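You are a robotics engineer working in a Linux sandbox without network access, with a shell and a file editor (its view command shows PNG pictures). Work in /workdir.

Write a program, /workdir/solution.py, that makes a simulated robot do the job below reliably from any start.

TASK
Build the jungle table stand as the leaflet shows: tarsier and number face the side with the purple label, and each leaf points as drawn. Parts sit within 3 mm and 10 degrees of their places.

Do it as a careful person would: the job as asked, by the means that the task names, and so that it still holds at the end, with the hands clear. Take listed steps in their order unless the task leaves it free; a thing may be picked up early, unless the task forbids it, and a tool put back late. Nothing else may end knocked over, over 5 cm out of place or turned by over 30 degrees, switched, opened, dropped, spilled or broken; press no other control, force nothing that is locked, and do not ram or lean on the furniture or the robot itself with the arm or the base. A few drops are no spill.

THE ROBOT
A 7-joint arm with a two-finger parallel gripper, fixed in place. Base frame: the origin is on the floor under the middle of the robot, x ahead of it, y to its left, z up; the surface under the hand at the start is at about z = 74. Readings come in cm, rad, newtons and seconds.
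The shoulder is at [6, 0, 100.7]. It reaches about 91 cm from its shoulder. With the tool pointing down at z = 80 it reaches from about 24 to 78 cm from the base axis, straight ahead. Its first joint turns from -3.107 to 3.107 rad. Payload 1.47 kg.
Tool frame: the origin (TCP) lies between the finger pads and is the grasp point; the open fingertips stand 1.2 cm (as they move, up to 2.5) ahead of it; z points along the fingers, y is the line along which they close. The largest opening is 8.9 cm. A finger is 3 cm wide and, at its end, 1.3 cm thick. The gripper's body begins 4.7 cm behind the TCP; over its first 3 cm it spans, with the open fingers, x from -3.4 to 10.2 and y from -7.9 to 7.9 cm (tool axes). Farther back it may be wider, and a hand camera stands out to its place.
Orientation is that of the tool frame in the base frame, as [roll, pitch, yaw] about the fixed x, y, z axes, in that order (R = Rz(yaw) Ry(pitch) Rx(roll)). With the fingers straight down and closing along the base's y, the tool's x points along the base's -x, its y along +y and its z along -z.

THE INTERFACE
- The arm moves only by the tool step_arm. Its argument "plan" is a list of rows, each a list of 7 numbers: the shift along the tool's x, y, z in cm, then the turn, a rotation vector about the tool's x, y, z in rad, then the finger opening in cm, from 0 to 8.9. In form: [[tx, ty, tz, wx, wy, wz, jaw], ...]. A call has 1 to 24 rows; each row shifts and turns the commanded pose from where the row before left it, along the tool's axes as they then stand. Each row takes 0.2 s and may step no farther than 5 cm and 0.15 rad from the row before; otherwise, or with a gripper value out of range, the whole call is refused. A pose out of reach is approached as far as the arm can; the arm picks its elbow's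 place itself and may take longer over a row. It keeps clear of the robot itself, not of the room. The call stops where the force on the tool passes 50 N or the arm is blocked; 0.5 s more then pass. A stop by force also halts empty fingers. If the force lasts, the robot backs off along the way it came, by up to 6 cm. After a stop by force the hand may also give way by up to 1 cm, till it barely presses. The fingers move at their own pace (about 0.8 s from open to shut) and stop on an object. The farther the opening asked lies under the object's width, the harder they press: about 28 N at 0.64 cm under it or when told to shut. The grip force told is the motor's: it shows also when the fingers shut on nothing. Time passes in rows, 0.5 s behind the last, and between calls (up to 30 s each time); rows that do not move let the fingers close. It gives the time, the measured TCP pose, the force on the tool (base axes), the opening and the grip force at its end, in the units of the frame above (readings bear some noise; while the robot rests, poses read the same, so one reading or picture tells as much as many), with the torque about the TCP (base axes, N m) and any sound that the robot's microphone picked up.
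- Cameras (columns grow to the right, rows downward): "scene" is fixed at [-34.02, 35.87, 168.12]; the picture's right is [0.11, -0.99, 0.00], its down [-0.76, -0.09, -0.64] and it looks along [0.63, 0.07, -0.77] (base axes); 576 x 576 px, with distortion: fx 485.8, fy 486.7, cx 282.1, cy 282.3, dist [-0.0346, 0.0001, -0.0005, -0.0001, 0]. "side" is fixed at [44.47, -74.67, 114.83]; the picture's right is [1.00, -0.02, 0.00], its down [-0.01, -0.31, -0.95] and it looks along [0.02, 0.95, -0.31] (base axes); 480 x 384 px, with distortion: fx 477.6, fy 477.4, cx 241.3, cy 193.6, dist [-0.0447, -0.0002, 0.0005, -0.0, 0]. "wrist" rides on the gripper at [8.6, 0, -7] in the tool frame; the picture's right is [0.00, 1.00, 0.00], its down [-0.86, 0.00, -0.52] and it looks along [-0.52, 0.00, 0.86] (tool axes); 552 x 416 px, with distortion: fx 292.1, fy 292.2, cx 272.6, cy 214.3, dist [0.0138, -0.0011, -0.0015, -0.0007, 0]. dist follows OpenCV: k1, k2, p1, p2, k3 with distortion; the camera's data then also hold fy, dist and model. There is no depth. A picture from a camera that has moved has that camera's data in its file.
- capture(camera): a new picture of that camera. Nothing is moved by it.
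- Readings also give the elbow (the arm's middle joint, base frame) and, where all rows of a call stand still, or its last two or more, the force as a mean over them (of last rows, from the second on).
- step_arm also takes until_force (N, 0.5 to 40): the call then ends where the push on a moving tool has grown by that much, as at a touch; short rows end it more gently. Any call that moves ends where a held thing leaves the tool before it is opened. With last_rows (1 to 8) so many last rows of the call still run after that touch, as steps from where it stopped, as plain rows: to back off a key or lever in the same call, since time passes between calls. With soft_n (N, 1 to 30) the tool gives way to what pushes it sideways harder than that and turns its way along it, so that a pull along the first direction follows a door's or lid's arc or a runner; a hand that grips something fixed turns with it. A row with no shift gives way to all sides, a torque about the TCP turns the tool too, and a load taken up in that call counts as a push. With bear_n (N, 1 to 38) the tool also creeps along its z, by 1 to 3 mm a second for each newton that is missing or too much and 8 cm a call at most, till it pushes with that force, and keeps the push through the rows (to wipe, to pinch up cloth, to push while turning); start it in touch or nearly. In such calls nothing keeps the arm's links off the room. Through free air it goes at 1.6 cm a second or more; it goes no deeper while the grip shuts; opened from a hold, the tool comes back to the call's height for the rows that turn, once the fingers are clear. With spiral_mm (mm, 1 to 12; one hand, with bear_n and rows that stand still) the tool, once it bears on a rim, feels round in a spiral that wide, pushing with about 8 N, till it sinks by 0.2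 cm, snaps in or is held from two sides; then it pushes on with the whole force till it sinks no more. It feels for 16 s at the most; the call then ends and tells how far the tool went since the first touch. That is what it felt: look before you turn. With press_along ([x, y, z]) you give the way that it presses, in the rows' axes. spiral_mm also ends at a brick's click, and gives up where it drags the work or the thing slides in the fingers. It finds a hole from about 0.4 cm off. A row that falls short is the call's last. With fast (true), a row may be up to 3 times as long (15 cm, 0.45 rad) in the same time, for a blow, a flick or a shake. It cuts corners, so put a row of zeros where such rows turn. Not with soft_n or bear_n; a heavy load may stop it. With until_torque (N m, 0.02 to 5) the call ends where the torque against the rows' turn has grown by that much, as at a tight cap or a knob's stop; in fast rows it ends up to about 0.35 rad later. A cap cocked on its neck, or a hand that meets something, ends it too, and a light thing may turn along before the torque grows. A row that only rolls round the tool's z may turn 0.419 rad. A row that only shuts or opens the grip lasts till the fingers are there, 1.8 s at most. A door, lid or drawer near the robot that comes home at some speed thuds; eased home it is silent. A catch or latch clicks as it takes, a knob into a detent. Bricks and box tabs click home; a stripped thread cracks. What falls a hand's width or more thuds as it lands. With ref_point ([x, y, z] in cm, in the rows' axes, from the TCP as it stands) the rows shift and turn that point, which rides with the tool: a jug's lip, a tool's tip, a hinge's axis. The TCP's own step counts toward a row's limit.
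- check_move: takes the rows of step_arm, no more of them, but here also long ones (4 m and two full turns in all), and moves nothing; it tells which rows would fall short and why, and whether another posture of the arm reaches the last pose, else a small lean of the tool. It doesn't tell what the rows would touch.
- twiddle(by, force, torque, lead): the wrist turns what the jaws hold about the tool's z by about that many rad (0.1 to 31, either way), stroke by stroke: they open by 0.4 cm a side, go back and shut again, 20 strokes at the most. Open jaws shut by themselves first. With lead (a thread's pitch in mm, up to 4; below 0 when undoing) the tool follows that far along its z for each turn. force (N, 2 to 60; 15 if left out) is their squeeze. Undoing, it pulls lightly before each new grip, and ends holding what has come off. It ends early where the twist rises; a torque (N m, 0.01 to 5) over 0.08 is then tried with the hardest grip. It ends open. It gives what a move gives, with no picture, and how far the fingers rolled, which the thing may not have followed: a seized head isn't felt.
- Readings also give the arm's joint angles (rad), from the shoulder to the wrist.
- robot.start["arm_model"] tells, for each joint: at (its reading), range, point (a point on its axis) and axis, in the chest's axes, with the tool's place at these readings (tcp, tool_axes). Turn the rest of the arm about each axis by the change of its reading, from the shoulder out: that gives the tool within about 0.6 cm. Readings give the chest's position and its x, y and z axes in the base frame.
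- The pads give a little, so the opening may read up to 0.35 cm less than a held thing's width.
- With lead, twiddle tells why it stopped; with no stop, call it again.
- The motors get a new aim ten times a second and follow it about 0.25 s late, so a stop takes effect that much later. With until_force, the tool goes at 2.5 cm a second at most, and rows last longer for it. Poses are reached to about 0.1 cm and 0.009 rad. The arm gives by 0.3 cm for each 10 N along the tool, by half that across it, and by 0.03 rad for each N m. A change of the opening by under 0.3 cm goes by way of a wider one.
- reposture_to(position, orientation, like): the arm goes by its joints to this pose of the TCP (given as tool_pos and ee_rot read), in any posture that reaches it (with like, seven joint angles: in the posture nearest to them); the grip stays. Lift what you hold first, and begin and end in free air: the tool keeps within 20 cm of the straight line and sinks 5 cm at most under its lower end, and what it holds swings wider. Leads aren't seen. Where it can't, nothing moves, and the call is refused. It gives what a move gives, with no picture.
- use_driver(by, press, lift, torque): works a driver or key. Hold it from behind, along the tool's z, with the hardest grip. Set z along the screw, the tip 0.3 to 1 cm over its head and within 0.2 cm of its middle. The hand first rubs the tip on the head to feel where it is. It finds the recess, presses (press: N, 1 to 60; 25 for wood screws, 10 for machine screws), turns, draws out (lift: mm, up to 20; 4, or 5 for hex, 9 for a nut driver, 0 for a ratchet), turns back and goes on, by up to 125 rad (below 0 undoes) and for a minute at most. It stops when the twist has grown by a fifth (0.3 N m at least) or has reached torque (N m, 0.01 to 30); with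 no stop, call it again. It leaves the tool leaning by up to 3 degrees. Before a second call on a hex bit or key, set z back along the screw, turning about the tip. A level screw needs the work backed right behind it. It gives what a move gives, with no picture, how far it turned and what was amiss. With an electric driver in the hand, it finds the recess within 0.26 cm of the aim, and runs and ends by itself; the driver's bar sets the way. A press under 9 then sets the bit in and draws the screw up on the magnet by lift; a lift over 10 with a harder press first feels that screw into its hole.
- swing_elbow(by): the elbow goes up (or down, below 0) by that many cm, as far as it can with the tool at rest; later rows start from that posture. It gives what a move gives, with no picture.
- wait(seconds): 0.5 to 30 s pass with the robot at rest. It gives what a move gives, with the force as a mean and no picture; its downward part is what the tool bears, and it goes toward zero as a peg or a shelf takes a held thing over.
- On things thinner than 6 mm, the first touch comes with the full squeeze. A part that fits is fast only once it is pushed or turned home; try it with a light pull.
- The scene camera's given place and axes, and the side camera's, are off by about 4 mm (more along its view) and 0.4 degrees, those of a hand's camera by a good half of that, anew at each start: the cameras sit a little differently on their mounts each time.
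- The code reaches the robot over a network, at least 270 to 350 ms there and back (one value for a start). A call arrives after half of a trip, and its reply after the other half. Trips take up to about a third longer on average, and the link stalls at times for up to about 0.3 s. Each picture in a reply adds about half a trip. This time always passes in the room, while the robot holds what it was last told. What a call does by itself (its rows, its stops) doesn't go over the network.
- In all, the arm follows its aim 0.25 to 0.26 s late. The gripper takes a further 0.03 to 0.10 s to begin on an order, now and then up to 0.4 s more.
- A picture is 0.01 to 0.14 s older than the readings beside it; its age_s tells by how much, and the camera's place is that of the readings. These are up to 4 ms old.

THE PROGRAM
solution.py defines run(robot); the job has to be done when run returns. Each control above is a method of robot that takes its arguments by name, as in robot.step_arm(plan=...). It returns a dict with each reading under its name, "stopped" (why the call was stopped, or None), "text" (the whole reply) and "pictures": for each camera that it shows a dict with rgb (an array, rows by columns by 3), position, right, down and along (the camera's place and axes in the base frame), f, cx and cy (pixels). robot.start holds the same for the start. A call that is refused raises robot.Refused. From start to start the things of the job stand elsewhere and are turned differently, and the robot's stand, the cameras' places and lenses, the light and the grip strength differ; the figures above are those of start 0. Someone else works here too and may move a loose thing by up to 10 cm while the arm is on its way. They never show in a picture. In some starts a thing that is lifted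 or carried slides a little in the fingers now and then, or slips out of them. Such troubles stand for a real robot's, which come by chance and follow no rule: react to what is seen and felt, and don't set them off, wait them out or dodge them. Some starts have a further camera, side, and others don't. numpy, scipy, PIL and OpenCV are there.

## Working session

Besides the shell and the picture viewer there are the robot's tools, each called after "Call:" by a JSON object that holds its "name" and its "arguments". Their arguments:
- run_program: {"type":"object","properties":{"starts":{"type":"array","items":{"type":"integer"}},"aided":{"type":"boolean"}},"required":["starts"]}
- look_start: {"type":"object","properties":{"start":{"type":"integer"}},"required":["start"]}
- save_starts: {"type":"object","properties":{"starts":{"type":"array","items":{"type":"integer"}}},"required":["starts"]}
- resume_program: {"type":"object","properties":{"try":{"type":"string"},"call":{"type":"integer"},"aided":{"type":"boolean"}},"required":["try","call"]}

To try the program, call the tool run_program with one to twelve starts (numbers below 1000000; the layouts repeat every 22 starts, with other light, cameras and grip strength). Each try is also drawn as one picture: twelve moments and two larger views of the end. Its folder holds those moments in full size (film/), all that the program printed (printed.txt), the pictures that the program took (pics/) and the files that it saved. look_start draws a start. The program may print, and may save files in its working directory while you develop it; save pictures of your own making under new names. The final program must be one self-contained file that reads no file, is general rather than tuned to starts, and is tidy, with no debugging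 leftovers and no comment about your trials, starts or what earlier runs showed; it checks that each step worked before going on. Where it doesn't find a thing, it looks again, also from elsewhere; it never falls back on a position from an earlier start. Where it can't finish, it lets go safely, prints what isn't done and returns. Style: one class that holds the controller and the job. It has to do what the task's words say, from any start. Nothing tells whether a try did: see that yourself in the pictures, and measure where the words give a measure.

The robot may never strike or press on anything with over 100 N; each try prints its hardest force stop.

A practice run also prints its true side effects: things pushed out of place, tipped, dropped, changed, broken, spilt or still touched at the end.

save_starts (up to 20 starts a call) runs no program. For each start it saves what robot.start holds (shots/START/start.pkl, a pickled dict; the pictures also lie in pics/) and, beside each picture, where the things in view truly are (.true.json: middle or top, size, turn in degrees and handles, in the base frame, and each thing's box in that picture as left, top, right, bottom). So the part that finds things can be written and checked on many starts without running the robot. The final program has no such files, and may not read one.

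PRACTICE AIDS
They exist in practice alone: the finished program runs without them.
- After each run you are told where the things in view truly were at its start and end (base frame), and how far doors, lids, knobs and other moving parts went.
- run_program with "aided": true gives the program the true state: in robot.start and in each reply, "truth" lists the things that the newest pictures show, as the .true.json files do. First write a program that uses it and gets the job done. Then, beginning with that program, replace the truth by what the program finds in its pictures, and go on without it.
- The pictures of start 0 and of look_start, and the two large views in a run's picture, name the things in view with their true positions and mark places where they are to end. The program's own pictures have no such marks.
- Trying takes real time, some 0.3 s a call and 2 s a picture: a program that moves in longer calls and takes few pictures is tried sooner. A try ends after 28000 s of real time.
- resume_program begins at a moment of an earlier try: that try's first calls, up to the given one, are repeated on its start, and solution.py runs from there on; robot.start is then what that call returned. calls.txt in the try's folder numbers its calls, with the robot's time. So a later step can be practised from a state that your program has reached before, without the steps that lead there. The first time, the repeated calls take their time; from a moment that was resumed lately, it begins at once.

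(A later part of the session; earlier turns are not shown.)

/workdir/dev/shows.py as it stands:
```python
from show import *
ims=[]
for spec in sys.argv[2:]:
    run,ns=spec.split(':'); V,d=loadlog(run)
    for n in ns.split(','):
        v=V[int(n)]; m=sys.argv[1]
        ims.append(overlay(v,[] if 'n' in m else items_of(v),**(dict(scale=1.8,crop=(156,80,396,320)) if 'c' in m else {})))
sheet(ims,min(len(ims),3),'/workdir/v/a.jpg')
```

Call:
{"name": "run_program", "arguments": {"starts": [124,125,126,127,128,129,130,131,112,115,138]}}

```text
start 124: the program ran to its end; ended at 1012 s after 453 calls; force stops 0; side effects: none; picture: runs/028_start124/film.png
truly, at the start (base frame, cm): marble plinth middle [45.9, -2.4, 75.8], turned -92.0 degrees; bamboo cane middle [46.8, 21.4, 78.4], turned 28.0 degrees; bamboo cane middle [60.9, -1.4, 77.9], turned 65.0 degrees; bamboo cane middle [60.0, 5.8, 77.9], turned -129.0 degrees; bamboo cane middle [59.1, 26.4, 78.4], turned 13.0 degrees; bamboo cane middle [43.6, 13.9, 78.4], turned 73.0 degrees; bamboo leaf middle [59.5, 38.3, 75.2], turned -91.0 degrees; bamboo leaf middle [42.0, 29.7, 75.9], turned -90.0 degrees; bamboo leaf middle [30.1, 18.6, 75.3], turned -109.0 degrees; leaf crown middle [35.1, 3.8, 77.1], turned 173.0 degrees; number sign middle [39.7, -40.0, 78.3], turned 39.0 degrees; tree stump middle [51.0, -34.4, 76.4], turned -43.0 degrees; tarsier body middle [31.6, -4.2, 76.8], turned -117.0 degrees; tarsier head middle [57.3, -25.7, 76.9], turned -178.0 degrees; tarsier ear middle [79.1, -21.7, 75.5], turned 157.0 degrees; tarsier ear middle [32.7, -11.8, 75.5], turned -108.0 degrees
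truly, at the end (base frame, cm): marble plinth middle [45.9, -2.4, 75.8], turned -92.0 degrees; bamboo cane middle [47.7, -10.5, 86.5], turned -1.0 degrees; bamboo cane middle [48.2, 5.5, 80.1], turned 178.0 degrees; bamboo cane middle [47.7, -10.5, 80.1], turned 89.0 degrees; bamboo cane middle [48.2, 5.5, 92.9], turned -2.0 degrees; bamboo cane middle [48.2, 5.5, 86.5], turned 88.0 degrees; bamboo leaf middle [47.6, -13.7, 82.8], turned -91.0 degrees; bamboo leaf middle [48.3, 8.8, 82.8], turned 88.0 degrees; bamboo leaf middle [51.4, 5.4, 89.2], turned -2.0 degrees; leaf crown middle [48.2, 5.5, 97.3], turned 178.0 degrees; number sign middle [47.7, -10.5, 91.6], turned -92.0 degrees; tree stump middle [47.2, -2.5, 78.1], turned -2.0 degrees; tarsier body middle [47.7, -2.5, 81.4], turned -92.0 degrees; tarsier head middle [47.1, -2.5, 85.2], turned -92.0 degrees; tarsier ear middle [47.1, -4.0, 88.3], turned -92.0 degrees; tarsier ear middle [47.3, -1.1, 88.3], turned -93.0 degrees
The stand is built.
END 17 1012.3 120 cpu 121 wall 1467

start 125: the program ran to its end; ended at 1041 s after 464 calls; force stops 0; side effects: none; picture: runs/028_start125/film.png
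truly, at the start (base frame, cm): marble plinth middle [37.3, 30.0, 75.8], turned -47.0 degrees; bamboo cane middle [1.8, 49.7, 78.4], turned -83.0 degrees; bamboo cane middle [14.0, 59.5, 78.4], turned 34.0 degrees; bamboo cane middle [46.9, 45.6, 77.9], turned -128.0 degrees; bamboo cane middle [48.7, 40.5, 77.9], turned 77.0 degrees; bamboo cane middle [35.1, 17.3, 77.9], turned -55.0 degrees; bamboo leaf middle [14.9, 66.3, 75.3], turned 143.0 degrees; bamboo leaf middle [26.7, 57.5, 75.1], turned -9.0 degrees; bamboo leaf middle [26.7, 20.5, 74.6], turned 3.0 degrees; leaf crown middle [24.0, 44.5, 77.6], turned 171.0 degrees; number sign middle [67.7, 20.2, 78.3], turned 22.0 degrees; tree stump middle [59.1, 0.4, 76.4], turned 48.0 degrees; tarsier body middle [55.6, 51.3, 76.8], turned 98.0 degrees; tarsier head middle [72.3, -2.6, 76.4], turned -108.0 degrees; tarsier ear middle [55.1, 10.4, 76.0], turned 6.0 degrees; tarsier ear middle [68.0, 8.7, 76.0], turned 166.0 degrees
truly, at the end (base frame, cm): marble plinth middle [37.3, 30.0, 75.8], turned -47.0 degrees; bamboo cane middle [33.4, 37.2, 92.9], turned -137.0 degrees; bamboo cane middle [44.2, 25.5, 86.5], turned -47.0 degrees; bamboo cane middle [33.4, 37.2, 86.5], turned -137.0 degrees; bamboo cane middle [44.2, 25.5, 80.1], turned -47.0 degrees; bamboo cane middle [33.3, 37.2, 80.1], turned 43.0 degrees; bamboo leaf middle [35.8, 39.4, 89.2], turned 43.0 degrees; bamboo leaf middle [46.5, 23.1, 82.8], turned -47.0 degrees; bamboo leaf middle [31.1, 39.6, 82.8], turned 133.0 degrees; leaf crown middle [33.4, 37.2, 97.3], turned 133.0 degrees; number sign middle [44.3, 25.5, 91.6], turned -46.0 degrees; tree stump middle [38.2, 30.8, 78.1], turned 43.0 degrees; tarsier body middle [38.6, 31.2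, 81.4], turned -46.0 degrees; tarsier head middle [38.2, 30.8, 85.2], turned -46.0 degrees; tarsier ear middle [37.3, 31.9, 88.3], turned -46.0 degrees; tarsier ear middle [39.3, 29.8, 88.3], turned -45.0 degrees
The stand is built.
END 17 1041.1 125 cpu 142 wall 1546

start 126: the program ran to its end; ended at 1280 s after 551 calls; force stops 0; side effects: none; picture: runs/028_start126/film.png
truly, at the start (base frame, cm): marble plinth middle [53.0, 11.7, 75.8], turned 66.0 degrees; bamboo cane middle [40.9, 36.1, 78.4], turned -85.0 degrees; bamboo cane middle [49.3, 30.2, 78.4], turned -63.0 degrees; bamboo cane middle [39.3, 13.5, 77.9], turned 171.0 degrees; bamboo cane middle [72.1, 13.9, 77.9], turned 52.0 degrees; bamboo cane middle [32.4, 45.5, 77.9], turned 57.0 degrees; bamboo leaf middle [55.0, 44.7, 75.9], turned -90.0 degrees; bamboo leaf middle [63.2, 37.3, 75.6], turned -37.0 degrees; bamboo leaf middle [39.0, 44.7, 75.9], turned -90.0 degrees; leaf crown middle [35.9, 29.6, 77.6], turned 166.0 degrees; number sign middle [71.0, -24.2, 77.8], turned 42.0 degrees; tree stump middle [38.3, -24.9, 76.4], turned 37.0 degrees; tarsier body middle [60.0, -40.4, 76.8], turned 125.0 degrees; tarsier head middle [78.0, 4.0, 76.4], turned 37.0 degrees; tarsier ear middle [65.8, 2.3, 75.5], turned 139.0 degrees; tarsier ear middle [49.6, -22.4, 76.0], turned -134.0 degrees
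truly, at the end (base frame, cm): marble plinth middle [53.0, 11.7, 75.8], turned 66.0 degrees; bamboo cane middle [54.4, 19.8, 86.5], turned -24.0 degrees; bamboo cane middle [54.4, 19.8, 80.1], turned -24.0 degrees; bamboo cane middle [47.9, 5.2, 80.1], turned -24.0 degrees; bamboo cane middle [47.9, 5.2, 86.5], turned 66.0 degrees; bamboo cane middle [47.9, 5.2, 92.9], turned -24.0 degrees; bamboo leaf middle [46.6, 2.2, 82.8], turned -114.0 degrees; bamboo leaf middle [45.0, 6.5, 89.2], turned 156.0 degrees; bamboo leaf middle [55.7, 22.8, 82.8], turned 66.0 degrees; leaf crown middle [47.9, 5.2, 97.3], turned 157.0 degrees; number sign middle [54.4, 19.9, 91.6], turned 66.0 degrees; tree stump middle [51.9, 12.2, 78.1], turned 66.0 degrees; tarsier body middle [51.4, 12.5, 81.4], turned 66.0 degrees; tarsier head middle [51.9, 12.2, 85.2], turned 65.0 degrees; tarsier ear middle [52.5, 13.6, 88.3], turned 66.0 degrees; tarsier ear middle [51.3, 11.0, 88.3], turned 65.0 degrees
left ear: the ear sits badly in the fingers
left leaf: the fingers did not close on the leaf as they should
The stand is built.
END 17 1280.2 142 cpu 181 wall 1798

start 127: the program ran to its end; ended at 1166 s after 509 calls; force stops 0; side effects: none; picture: runs/028_start127/film.png
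truly, at the start (base frame, cm): marble plinth middle [43.0, 5.3, 75.8], turned 0.0 degrees; bamboo cane middle [54.2, 51.4, 77.9], turned 81.0 degrees; bamboo cane middle [39.7, 39.8, 78.4], turned -137.0 degrees; bamboo cane middle [62.6, 32.8, 77.9], turned 16.0 degrees; bamboo cane middle [51.6, 44.7, 78.4], turned -97.0 degrees; bamboo cane middle [30.1, 16.9, 77.9], turned -127.0 degrees; bamboo leaf middle [35.8, 28.4, 75.1], turned -153.0 degrees; bamboo leaf middle [54.3, 20.8, 75.2], turned 74.0 degrees; bamboo leaf middle [34.0, 39.7, 75.9], turned -90.0 degrees; leaf crown middle [46.7, 27.4, 77.6], turned -71.0 degrees; number sign middle [70.7, -7.7, 77.8], turned -67.0 degrees; tree stump middle [31.8, -21.7, 76.4], turned -94.0 degrees; tarsier body middle [73.8, 0.5, 76.8], turned 145.0 degrees; tarsier head middle [47.6, -31.8, 76.9], turned -7.0 degrees; tarsier ear middle [39.0, -26.2, 76.0], turned -116.0 degrees; tarsier ear middle [66.8, -42.1, 75.5], turned 59.0 degrees
truly, at the end (base frame, cm): marble plinth middle [43.0, 5.3, 75.8], turned 0.0 degrees; bamboo cane middle [35.0, 7.3, 92.9], turned 0.0 degrees; bamboo cane middle [35.0, 7.3, 86.5], turned 180.0 degrees; bamboo cane middle [51.0, 7.2, 80.1], turned 0.0 degrees; bamboo cane middle [51.0, 7.2, 86.5], turned 180.0 degrees; bamboo cane middle [35.0, 7.3, 80.1], turned -90.0 degrees; bamboo leaf middle [35.0, 10.5, 89.2], turned 90.0 degrees; bamboo leaf middle [31.8, 7.3, 82.8], turned 180.0 degrees; bamboo leaf middle [54.3, 7.3, 82.8], turned 0.0 degrees; leaf crown middle [35.0, 7.3, 97.3], turned -90.0 degrees; number sign middle [51.0, 7.3, 91.6], turned 0.0 degrees; tree stump middle [43.0, 6.5, 78.1], turned -90.0 degrees; tarsier body middle [43.0, 7.0, 81.4], turned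 0.0 degrees; tarsier head middle [43.0, 6.4, 85.2], turned -1.0 degrees; tarsier ear middle [44.6, -5.9, 74.6], turned 150.0 degrees; tarsier ear middle [44.5, 6.4, 88.3], turned 0.0 degrees
The stand is built.
END 17 1165.5 132 cpu 151 wall 1610

start 128: the program ran to its end; ended at 1089 s after 482 calls; force stops 0; side effects: none; picture: runs/028_start128/film.png
truly, at the start (base frame, cm): marble plinth middle [40.7, 28.3, 75.8], turned 43.0 degrees; bamboo cane middle [16.7, 71.7, 77.9], turned 11.0 degrees; bamboo cane middle [18.3, 51.9, 78.4], turned 109.0 degrees; bamboo cane middle [24.8, 54.6, 78.4], turned 48.0 degrees; bamboo cane middle [22.7, 34.9, 77.9], turned 35.0 degrees; bamboo cane middle [16.6, 42.6, 78.4], turned 97.0 degrees; bamboo leaf middle [19.5, 63.0, 75.8], turned -41.0 degrees; bamboo leaf middle [11.2, 58.7, 75.3], turned 150.0 degrees; bamboo leaf middle [30.6, 34.3, 74.6], turned 33.0 degrees; leaf crown middle [47.5, 52.6, 77.1], turned -115.0 degrees; number sign middle [64.4, 5.7, 78.3], turned -167.0 degrees; tree stump middle [84.5, 35.9, 75.9], turned -136.0 degrees; tarsier body middle [57.5, 39.1, 76.8], turned 39.0 degrees; tarsier head middle [57.1, 50.1, 76.4], turned -51.0 degrees; tarsier ear middle [65.3, 15.9, 76.0], turned 136.0 degrees; tarsier ear middle [52.5, 20.6, 76.0], turned 92.0 degrees
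truly, at the end (base frame, cm): marble plinth middle [40.7, 28.3, 75.8], turned 43.0 degrees; bamboo cane middle [33.5, 24.4, 92.9], turned -47.0 degrees; bamboo cane middle [45.2, 35.3, 86.5], turned 43.0 degrees; bamboo cane middle [33.5, 24.4, 86.5], turned 43.0 degrees; bamboo cane middle [33.5, 24.4, 80.1], turned -47.0 degrees; bamboo cane middle [45.2, 35.2, 80.1], turned 43.0 degrees; bamboo leaf middle [31.2, 26.8, 89.2], turned 133.0 degrees; bamboo leaf middle [31.0, 22.2, 82.8], turned -137.0 degrees; bamboo leaf middle [47.6, 37.4, 82.8], turned 42.0 degrees; leaf crown middle [33.4, 24.4, 97.3], turned -137.0 degrees; number sign middle [45.2, 35.2, 91.6], turned -138.0 degrees; tree stump middle [39.8, 29.2, 78.1], turned -137.0 degrees; tarsier body middle [39.5, 29.6, 81.4], turned 43.0 degrees; tarsier head middle [39.8, 29.2, 85.2], turned 43.0 degrees; tarsier ear middle [40.8, 30.2, 88.3], turned 45.0 degrees; tarsier ear middle [38.7, 28.3, 88.3], turned 43.0 degrees
The stand is built.
END 17 1089.3 125 cpu 159 wall 1542

start 129: the program ran to its end; ended at 1172 s after 493 calls; force stops 0; side effects: none; picture: runs/028_start129/film.png
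truly, at the start (base frame, cm): marble plinth middle [49.7, 29.3, 75.8], turned 44.0 degrees; bamboo cane middle [20.8, 76.3, 77.9], turned 128.0 degrees; bamboo cane middle [63.6, 46.3, 77.9], turned 6.0 degrees; bamboo cane middle [47.2, 43.8, 77.9], turned 146.0 degrees; bamboo cane middle [27.3, 41.4, 78.4], turned -153.0 degrees; bamboo cane middle [10.9, 72.2, 77.9], turned -39.0 degrees; bamboo leaf middle [20.5, 54.9, 75.1], turned 81.0 degrees; bamboo leaf middle [45.0, 50.1, 74.6], turned 39.0 degrees; bamboo leaf middle [26.6, 25.3, 74.6], turned -143.0 degrees; leaf crown middle [15.8, 36.5, 77.6], turned -159.0 degrees; number sign middle [74.3, -5.0, 77.8], turned 161.0 degrees; tree stump middle [57.8, 9.4, 76.4], turned -117.0 degrees; tarsier body middle [48.0, 7.2, 77.3], turned -60.0 degrees; tarsier head middle [74.4, 7.7, 76.9], turned 108.0 degrees; tarsier ear middle [56.0, 19.2, 76.0], turned -22.0 degrees; tarsier ear middle [91.4, 4.3, 75.5], turned -83.0 degrees
truly, at the end (base frame, cm): marble plinth middle [49.7, 29.3, 75.8], turned 44.0 degrees; bamboo cane middle [54.0, 36.3, 86.5], turned 133.0 degrees; bamboo cane middle [54.0, 36.3, 80.1], turned 44.0 degrees; bamboo cane middle [42.5, 25.2, 80.1], turned 44.0 degrees; bamboo cane middle [42.6, 25.1, 86.5], turned -136.0 degrees; bamboo cane middle [42.6, 25.2, 92.9], turned -46.0 degrees; bamboo leaf middle [40.3, 27.5, 89.2], turned 134.0 degrees; bamboo leaf middle [40.2, 22.9, 82.8], turned -136.0 degrees; bamboo leaf middle [56.4, 38.6, 82.8], turned 44.0 degrees; leaf crown middle [42.5, 25.1, 97.3], turned 134.0 degrees; number sign middle [54.0, 36.3, 91.6], turned -136.0 degrees; tree stump middle [48.8, 30.1, 78.1], turned -46.0 degrees; tarsier body middle [48.5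, 30.5, 81.4], turned 44.0 degrees; tarsier head middle [48.9, 30.1, 85.2], turned 44.0 degrees; tarsier ear middle [47.8, 29.1, 88.3], turned 43.0 degrees; tarsier ear middle [49.9, 31.1, 88.3], turned 44.0 degrees
The stand is built.
END 17 1172.0 132 cpu 200 wall 1734

start 130: the program ran to its end; ended at 1303 s after 590 calls; force stops 0; side effects: none; picture: runs/028_start130/film.png
truly, at the start (base frame, cm): marble plinth middle [41.2, 27.8, 75.8], turned -47.0 degrees; bamboo cane middle [10.8, 35.3, 77.9], turned 111.0 degrees; bamboo cane middle [10.8, 68.2, 77.9], turned -123.0 degrees; bamboo cane middle [65.4, 46.7, 77.9], turned -24.0 degrees; bamboo cane middle [55.4, 31.7, 77.9], turned 170.0 degrees; bamboo cane middle [33.1, 20.4, 77.9], turned 64.0 degrees; bamboo leaf middle [23.7, 56.5, 75.9], turned -46.0 degrees; bamboo leaf middle [28.8, 45.7, 75.1], turned -11.0 degrees; bamboo leaf middle [16.6, 74.4, 74.6], turned -27.0 degrees; leaf crown middle [38.7, 49.1, 77.6], turned 135.0 degrees; number sign middle [64.2, 9.9, 78.3], turned -148.0 degrees; tree stump middle [26.3, 23.5, 75.9], turned -177.0 degrees; tarsier body middle [54.3, 15.4, 77.3], turned -130.0 degrees; tarsier head middle [47.1, 39.5, 76.4], turned -109.0 degrees; tarsier ear middle [36.2, 12.2, 75.5], turned 101.0 degrees; tarsier ear middle [77.2, 31.6, 75.5], turned 30.0 degrees
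truly, at the end (base frame, cm): marble plinth middle [41.2, 27.8, 75.8], turned -47.0 degrees; bamboo cane middle [48.2, 23.4, 86.5], turned 43.0 degrees; bamboo cane middle [37.3, 35.0, 92.9], turned -137.0 degrees; bamboo cane middle [37.2, 35.0, 86.5], turned -47.0 degrees; bamboo cane middle [48.2, 23.4, 80.1], turned 133.0 degrees; bamboo cane middle [37.2, 35.0, 80.1], turned -136.0 degrees; bamboo leaf middle [50.5, 21.0, 82.8], turned -46.0 degrees; bamboo leaf middle [34.9, 37.3, 82.8], turned 134.0 degrees; bamboo leaf middle [39.6, 37.2, 89.2], turned 43.0 degrees; leaf crown middle [37.3, 35.0, 97.3], turned 133.0 degrees; number sign middle [48.2, 23.3, 91.6], turned 134.0 degrees; tree stump middle [42.1, 28.7, 78.1], turned 133.0 degrees; tarsier body middle [42.5, 29.1, 81.4], turned -46.0 degrees; tarsier head middle [42.0, 28.7, 85.2], turned -46.0 degrees; tarsier ear middle [41.0, 29.7, 88.3], turned -46.0 degrees; tarsier ear middle [43.1, 27.7, 88.3], turned -46.0 degrees
right ear: the ear sits badly in the fingers
middle left cane: the arm fell short of its goal by 0.6 cm (out of its range)
crown: the crown sits badly in the fingers
The stand is built.
END 17 1302.8 148 cpu 180 wall 1904

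start 131: the program ran to its end; ended at 1133 s after 490 calls; force stops 0; side effects: none; picture: runs/028_start131/film.png
truly, at the start (base frame, cm): marble plinth middle [75.3, -16.3, 75.8], turned 176.0 degrees; bamboo cane middle [61.4, 40.8, 77.9], turned -44.0 degrees; bamboo cane middle [48.0, -8.8, 77.9], turned 48.0 degrees; bamboo cane middle [62.6, 25.2, 77.9], turned -4.0 degrees; bamboo cane middle [49.8, 0.3, 77.9], turned 98.0 degrees; bamboo cane middle [29.7, -14.3, 77.9], turned -97.0 degrees; bamboo leaf middle [29.9, 3.9, 75.0], turned 86.0 degrees; bamboo leaf middle [42.0, 24.7, 75.9], turned -90.0 degrees; bamboo leaf middle [29.3, 12.7, 75.4], turned 178.0 degrees; leaf crown middle [50.4, 24.5, 77.6], turned -32.0 degrees; number sign middle [77.2, -46.6, 77.8], turned 39.0 degrees; tree stump middle [53.5, -17.5, 75.9], turned 86.0 degrees; tarsier body middle [35.7, -55.3, 76.8], turned -55.0 degrees; tarsier head middle [68.5, -35.3, 76.4], turned 121.0 degrees; tarsier ear middle [40.6, -34.6, 76.0], turned -81.0 degrees; tarsier ear middle [25.7, -50.2, 74.6], turned -53.0 degrees
truly, at the end (base frame, cm): marble plinth middle [63.3, -10.4, 75.8], turned 133.0 degrees; bamboo cane middle [67.3, -17.6, 92.9], turned -137.0 degrees; bamboo cane middle [67.3, -17.7, 80.1], turned 43.0 degrees; bamboo cane middle [56.4, -6.0, 86.5], turned -137.0 degrees; bamboo cane middle [56.4, -6.0, 80.1], turned -137.0 degrees; bamboo cane middle [67.3, -17.6, 86.5], turned -137.0 degrees; bamboo leaf middle [69.6, -20.0, 82.8], turned -47.0 degrees; bamboo leaf middle [65.0, -19.9, 89.2], turned -137.0 degrees; bamboo leaf middle [54.2, -3.6, 82.8], turned 133.0 degrees; leaf crown middle [67.3, -17.6, 97.3], turned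 -47.0 degrees; number sign middle [56.4, -6.0, 91.6], turned 133.0 degrees; tree stump middle [62.4, -11.3, 78.1], turned 43.0 degrees; tarsier body middle [62.0, -11.6, 81.4], turned 133.0 degrees; tarsier head middle [62.4, -11.2, 85.2], turned 133.0 degrees; tarsier ear middle [63.4, -12.3, 88.3], turned 133.0 degrees; tarsier ear middle [61.4, -10.2, 88.3], turned 134.0 degrees
The stand is built.
END 17 1132.6 130 cpu 137 wall 1567

start 112: the program ran to its end; ended at 1289 s after 540 calls; force stops 0; side effects: none; picture: runs/028_start112/film.png
truly, at the start (base frame, cm): marble plinth middle [48.2, 2.1, 75.8], turned -101.0 degrees; bamboo cane middle [52.7, 22.9, 78.4], turned -2.0 degrees; bamboo cane middle [50.2, 27.9, 78.4], turned -154.0 degrees; bamboo cane middle [60.0, 9.8, 77.9], turned -133.0 degrees; bamboo cane middle [61.1, 1.6, 77.9], turned -132.0 degrees; bamboo cane middle [39.6, 27.9, 78.4], turned 33.0 degrees; bamboo leaf middle [65.2, 48.9, 74.6], turned -77.0 degrees; bamboo leaf middle [46.9, 39.0, 75.7], turned -176.0 degrees; bamboo leaf middle [34.2, 37.1, 75.4], turned -44.0 degrees; leaf crown middle [61.3, 25.1, 77.6], turned -123.0 degrees; number sign middle [41.1, -36.2, 78.3], turned -157.0 degrees; tree stump middle [40.5, -49.3, 75.9], turned 168.0 degrees; tarsier body middle [67.2, -10.7, 76.8], turned -142.0 degrees; tarsier head middle [76.3, -9.7, 76.4], turned 160.0 degrees; tarsier ear middle [34.0, -4.4, 75.5], turned 83.0 degrees; tarsier ear middle [65.9, -49.2, 75.5], turned -79.0 degrees
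truly, at the end (base frame, cm): marble plinth middle [48.2, 2.1, 75.8], turned -101.0 degrees; bamboo cane middle [51.7, 9.6, 86.5], turned -101.0 degrees; bamboo cane middle [48.6, -6.2, 86.5], turned 170.0 degrees; bamboo cane middle [48.6, -6.2, 80.1], turned 79.0 degrees; bamboo cane middle [51.7, 9.5, 80.1], turned -11.0 degrees; bamboo cane middle [51.7, 9.5, 92.9], turned -11.0 degrees; bamboo leaf middle [54.9, 9.0, 89.2], turned -11.0 degrees; bamboo leaf middle [48.1, -9.4, 82.8], turned -100.0 degrees; bamboo leaf middle [52.4, 12.7, 82.8], turned 78.0 degrees; leaf crown middle [51.7, 9.5, 97.3], turned -101.0 degrees; number sign middle [48.6, -6.2, 91.6], turned -101.0 degrees; tree stump middle [49.4, 1.8, 78.1], turned -101.0 degrees; tarsier body middle [49.9, 1.7, 81.4], turned -101.0 degrees; tarsier head middle [49.4, 1.8, 85.2], turned -101.0 degrees; tarsier ear middle [49.7, 3.2, 88.3], turned -101.0 degrees; tarsier ear middle [49.2, 0.3, 88.3], turned -101.0 degrees
left flower: the fingers did not close on the flower as they should
back leaf: the leaf has left the fingers
The stand is built.
END 17 1288.6 138 cpu 175 wall 1846

start 115: the program ran to its end; ended at 1218 s after 530 calls; force stops 0; side effects: none; picture: runs/028_start115/film.png
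truly, at the start (base frame, cm): marble plinth middle [38.5, 33.6, 75.8], turned -45.0 degrees; bamboo cane middle [14.3, 54.4, 78.4], turned -179.0 degrees; bamboo cane middle [21.4, 65.7, 78.4], turned 168.0 degrees; bamboo cane middle [53.4, 34.0, 77.9], turned 8.0 degrees; bamboo cane middle [46.3, 49.0, 77.9], turned -83.0 degrees; bamboo cane middle [-1.2, 46.9, 77.9], turned 108.0 degrees; bamboo leaf middle [30.0, 55.0, 75.1], turned -57.0 degrees; bamboo leaf middle [13.5, 74.1, 74.6], turned 56.0 degrees; bamboo leaf middle [6.6, 48.6, 75.9], turned -45.0 degrees; leaf crown middle [20.2, 47.9, 77.6], turned 57.0 degrees; number sign middle [60.0, 3.4, 78.3], turned -76.0 degrees; tree stump middle [33.0, 17.6, 75.9], turned -74.0 degrees; tarsier body middle [82.8, 8.7, 76.8], turned 63.0 degrees; tarsier head middle [70.1, 18.7, 76.9], turned -17.0 degrees; tarsier ear middle [56.4, 22.0, 76.0], turned 127.0 degrees; tarsier ear middle [42.3, 42.4, 75.5], turned 170.0 degrees
truly, at the end (base frame, cm): marble plinth middle [38.5, 33.6, 75.8], turned -45.0 degrees; bamboo cane middle [34.3, 40.6, 86.5], turned 135.0 degrees; bamboo cane middle [45.6, 29.4, 86.5], turned 135.0 degrees; bamboo cane middle [34.3, 40.6, 80.1], turned 135.0 degrees; bamboo cane middle [45.6, 29.4, 80.1], turned -135.0 degrees; bamboo cane middle [34.3, 40.7, 92.9], turned 45.0 degrees; bamboo leaf middle [32.0, 42.9, 82.8], turned 135.0 degrees; bamboo leaf middle [47.9, 27.1, 82.8], turned -45.0 degrees; bamboo leaf middle [36.6, 43.0, 89.2], turned 45.0 degrees; leaf crown middle [34.2, 40.7, 97.3], turned 45.0 degrees; number sign middle [45.5, 29.4, 91.6], turned -44.0 degrees; tree stump middle [39.4, 34.4, 78.1], turned -45.0 degrees; tarsier body middle [39.7,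 34.8, 81.4], turned -45.0 degrees; tarsier head middle [39.3, 34.4, 85.2], turned -47.0 degrees; tarsier ear middle [40.3, 33.4, 88.3], turned -46.0 degrees; tarsier ear middle [38.4, 35.5, 88.3], turned -46.0 degrees
left flower: the fingers did not close on the flower as they should
The stand is built.
END 17 1218.1 138 cpu 195 wall 1766

start 138: the program ran to its end; ended at 1249 s after 575 calls; force stops 0; side effects: none; picture: runs/028_start138/film.png
truly, at the start (base frame, cm): marble plinth middle [38.9, 36.3, 75.8], turned -55.0 degrees; bamboo cane middle [12.2, 61.9, 78.4], turned 97.0 degrees; bamboo cane middle [40.5, 53.6, 77.9], turned -152.0 degrees; bamboo cane middle [24.4, 26.7, 77.9], turned -33.0 degrees; bamboo cane middle [51.3, 39.7, 77.9], turned -159.0 degrees; bamboo cane middle [19.4, 60.0, 78.4], turned -87.0 degrees; bamboo leaf middle [13.1, 71.2, 75.0], turned -60.0 degrees; bamboo leaf middle [12.2, 54.2, 75.9], turned -45.0 degrees; bamboo leaf middle [6.6, 48.6, 75.9], turned -45.0 degrees; leaf crown middle [22.5, 45.3, 77.6], turned -131.0 degrees; number sign middle [77.8, 26.2, 77.8], turned 78.0 degrees; tree stump middle [78.1, -2.8, 75.9], turned 154.0 degrees; tarsier body middle [61.6, 7.5, 77.3], turned -36.0 degrees; tarsier head middle [69.7, 45.2, 76.4], turned 32.0 degrees; tarsier ear middle [58.4, 54.5, 75.5], turned -167.0 degrees; tarsier ear middle [60.5, 22.1, 76.0], turned 176.0 degrees
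truly, at the end (base frame, cm): marble plinth middle [38.9, 36.3, 75.8], turned -55.0 degrees; bamboo cane middle [36.0, 44.1, 92.9], turned 36.0 degrees; bamboo cane middle [45.1, 30.9, 80.1], turned 125.0 degrees; bamboo cane middle [35.9, 44.1, 86.5], turned -55.0 degrees; bamboo cane middle [36.0, 44.1, 80.1], turned -55.0 degrees; bamboo cane middle [45.1, 30.9, 86.5], turned -145.0 degrees; bamboo leaf middle [47.0, 28.2, 82.8], turned -55.0 degrees; bamboo leaf middle [38.6, 45.9, 89.2], turned 35.0 degrees; bamboo leaf middle [34.1, 46.7, 82.8], turned 125.0 degrees; leaf crown middle [36.0, 44.1, 97.3], turned -145.0 degrees; number sign middle [45.1, 30.9, 91.6], turned 125.0 degrees; tree stump middle [39.9, 37.0, 78.1], turned 126.0 degrees; tarsier body middle [40.3, 37.4, 81.4], turned -54.0 degrees; tarsier head middle [39.9, 37.1, 85.2], turned -54.0 degrees; tarsier ear middle [40.8, 35.9, 88.3], turned -54.0 degrees; tarsier ear middle [39.0, 38.2, 88.3], turned -54.0 degrees
survey: the plinth is not where it was
The stand is built.
END 17 1248.6 157 cpu 157 wall 1775
```

```bash
cd /workdir; ls runs/028_start127 runs/028_start127/film; grep -n -A32 '===== left ear' runs/028_start127/trace.txt | cut -c1-170 | head -60; tail -3 runs/028_start127/trace.txt
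```

```text
runs/028_start127:
calls.txt
film
film.png
log.pkl
pics
printed.txt
solution.py
trace.txt

runs/028_start127/film:
00_0s.png
01_45s.png
02_72s.png
03_111s.png
04_190s.png
05_287s.png
06_361s.png
07_505s.png
08_703s.png
09_922s.png
10_1023s.png
11_1166s.png
53:[422s p53] ===== left ear call 185
54-[437s p55] front 0.47 2 
55-[437s p55] measured ear 0.83 [ 38.92 -26.19  74.55] yaw -116 tilt 1 loose 12 clutter 61
56-[437s p55] aside ear 7.3 0
57-[437s p55] grip w1.29 cost 2.85 [ 0.23 -0.03  4.38] pitch 1 q [-0.71  0.05  0.04  2.34 -0.02  0.76  0.01]
58-[459s p56] gap 1.31 27.9
59-[461s p56] set down [ 33.02 -37.99  74.  ] tilt 0
60-[465s p57] held [ 0.02 -0.02  0.  ] [-0.  -0.3  0. ] m0.85 | [ 0.06 -0.02  0.05] [ 0.  -0.4 -0. ] m0.82 gap 1.31
61-[470s p57] STOP stopped in row 8: the force on the tool changed by as much as was aske [-0.4  0.5 -0.1] [33.09, -38.16, 78.43]
62:[473s p57] ===== left ear call 203
63-[483s p59] front 0.50 2 
64-[483s p59] measured ear 0.86 [ 32.88 -37.98  74.01] yaw -56 tilt 0 loose 12 clutter 830
65-[483s p59] grip w1.25 cost 1.59 [0.55 0.   3.55] pitch 0 q [-0.9   0.2  -0.05  2.17  0.01  0.78 -0.01]
66-[495s p60] gap 1.32 28.4
67-[502s p61] held [ 0.02 -0.01  0.01] [-0.  -0.5 -0.1] m0.79 | [ 0.06 -0.01  0.03] [-0. -1. -0.] m0.82 gap 1.32
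68-[502s p61] stand [0.02 0.01 0.04] [ 0.1 -0.3 -0. ] m0.59 m0.62
69-[502s p61]   seat [-0.09 -0.02  0.02] [ 0.   0.  -0.1]
70-[507s p61] press left 0.03 [ 0.05 -0.06] [-0.6  0.1  0.4]
71-[510s p62] check [ 0.02 -0.04  0.23] [ 0.6  0.2 -0.8] m0.72 True True
72-[510s p62] ===== right ear call 222
73-[547s p66] front 0.55 4 
74-[547s p66] measured ear 0.65 [ 66.74 -42.09  73.99] yaw 60 tilt 0 loose 11 clutter 1
75-[547s p66] aside ear inf 0
76-[547s p66] grip w2.26 cost 4.58 [-0.83  0.84  3.67] pitch 10 q [-1.02  0.53  0.52  1.77 -0.46  0.6  -2.27]
77-[577s p67] gap 2.23 27.7
78-[578s p67] set down [ 31.01 -49.98  74.  ] tilt 0
79-[583s p68] held [-0.02 -0.05  0.01] [-0.4 -0.  -0.2] m0.43 | [ 0.03 -0.1   0.15] [ 0.5  0.6 -0. ] m0.46 gap 2.23
80-[589s p68] STOP stopped in row 9: the force on the tool changed by as much as was aske [0.  0.9 1.2] [30.76, -48.88, 77.69]
81-[592s p68] ===== right ear call 248
82-[601s p70] front 0.71 2 
83-[601s p70] measured ear 0.92 [ 31.   -50.03  73.95] yaw -35 tilt 1 loose 11 clutter 515
84-[601s p70] grip w1.25 cost 2.17 [-0.55  0.    3.3 ] pitch 0 q [-1.02  0.44 -0.08  1.82  0.04  0.89 -1.58]
85-[614s p71] gap 1.31 28.1
86-[624s p72] held [ 0.02 -0.02  0.01] [-0.  -0.6 -0. ] m0.49 | [ 0.13 -0.02  0.11] [-0.  -1.5 -0. ] m0.65 gap 1.31
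87-[624s p72] stand [ 0.02 -0.    0.03] [ 0.2 -0.3 -0. ] m0.58 m0.59
88-[624s p72]   seat [-0.1  -0.05  0.02] [ 0.  0. -0.]
89-[629s p72] press left 1.07 [0.05 0.12] [-0.6  0.  -0.4]
90-[631s p73] held [-0.  0.  0.] [-0.  -0.  -0.1] m0.45 | [-0.  0. -0.] [-0.  -0.1 -0. ] m0.45 gap 1.31
91-[631s p73] stand [-0.03 -0.    0.03] [ 0.1 -0.3 -0. ] m0.58 m0.59
92-[631s p73]   seat [-0.08 -0.03  0.02] [ 0.   0.  -0.1]
93-[636s p73] press left 0.90 [-0.01 -0.07] [-0.1 -0.6  0.4]
94-[637s p74] held [-0.  0. -0.] [-0.1  0.1 -0.2] m0.53 | [-0.01  0.01  0.  ] [-0.   0.3 -0. ] m0.52 gap 1.31
[1139s p129] check [0.09 0.05 0.03] [ 0.  -0.1 -0.1] m0.64 True True
[1159s p132] inspected True m0.59
[1166s p132] END 17 cpu 151 wall 1610 {'reposture_to': 2, 'step_arm': 1019, 'capture': 267, 'swing_elbow': 54}
```

View /workdir/runs/028_start127/film.png

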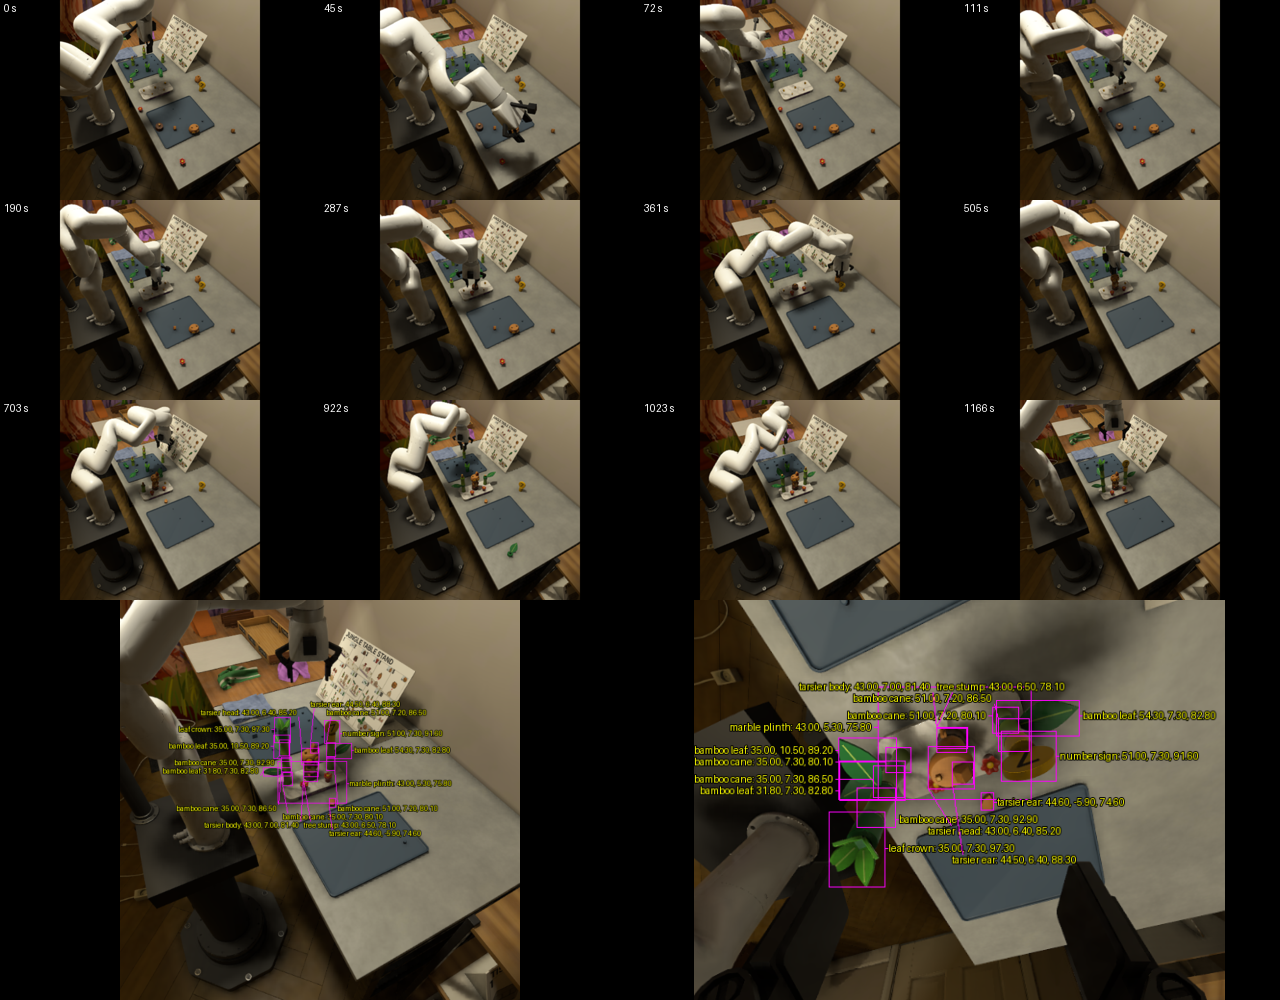

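```bash
cd /workdir && sed -n 94,112p runs/028_start127/trace.txt | cut -c1-170; cd dev; python3 shows.py c 028_start127:62,72,73,74,75,76,130,131,132
```

```text
[637s p74] held [-0.  0. -0.] [-0.1  0.1 -0.2] m0.53 | [-0.01  0.01  0.  ] [-0.   0.3 -0. ] m0.52 gap 1.31
[637s p74] stand [ 0.03 -0.01  0.03] [ 0.2 -0.2 -0.1] m0.59 m0.63
[637s p74]   seat [-0.06 -0.07  0.02] [ 0.   0.  -0.6]
[642s p74] SOUND ['heard: thud']
[642s p74] press left 0.07 [ 0.27 -0.02] [0.7 0.5 1.7]
[645s p75] check [ 0.04 -0.06  0.13] [ 0.8 -0.2 -1.8] m0.55 True True
[645s p75] ===== low left cane call 278
[657s p77] measured cane 0.92 [30.1  16.91 74.02] yaw 53 tilt 0 loose 10 clutter 724
[657s p77] grip w1.00 cost 1.25 [0.   0.   7.84] pitch 0 q [ 0.66 -0.41 -0.06  2.82 -0.04  0.74 -1.54]
[673s p78] gap 0.99 28.2
[679s p79] held [ 0.03 -0.02 -0.  ] [ 0.1 -0.1  0. ] m0.70 | [ 0.   -0.02 -0.09] [ 0.  -0.6  0. ] m0.71 gap 0.99
[679s p79] stand [0.   0.1  0.06] [ 0.4  0.1 -0.1] m0.48
[684s p79] press left -0.00 [ 0.07 -0.04] [-0.1  0.5  0.9]
[687s p80] check [-0.01 -0.01  0.13] [-0.1  0.   0.3] m0.80 True True
[687s p80] ===== low right cane call 298
[703s p82] measured cane 0.78 [62.61 32.76 74.04] yaw 106 tilt 0 loose 9 clutter 974
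[703s p82] grip w1.00 cost 0.04 [ 0.   -0.    7.84] pitch 0 q [ 0.38  0.79  0.23  1.18 -0.18  1.18  0.09]
[714s p83] gap 0.99 28.1
[720s p84] held [-0.01 -0.09 -0.  ] [-0.2  0.1  0.2] m0.71 | [-0.01 -0.09 -0.03] [-0.4  0.   0. ] m0.70 gap 0.99
```

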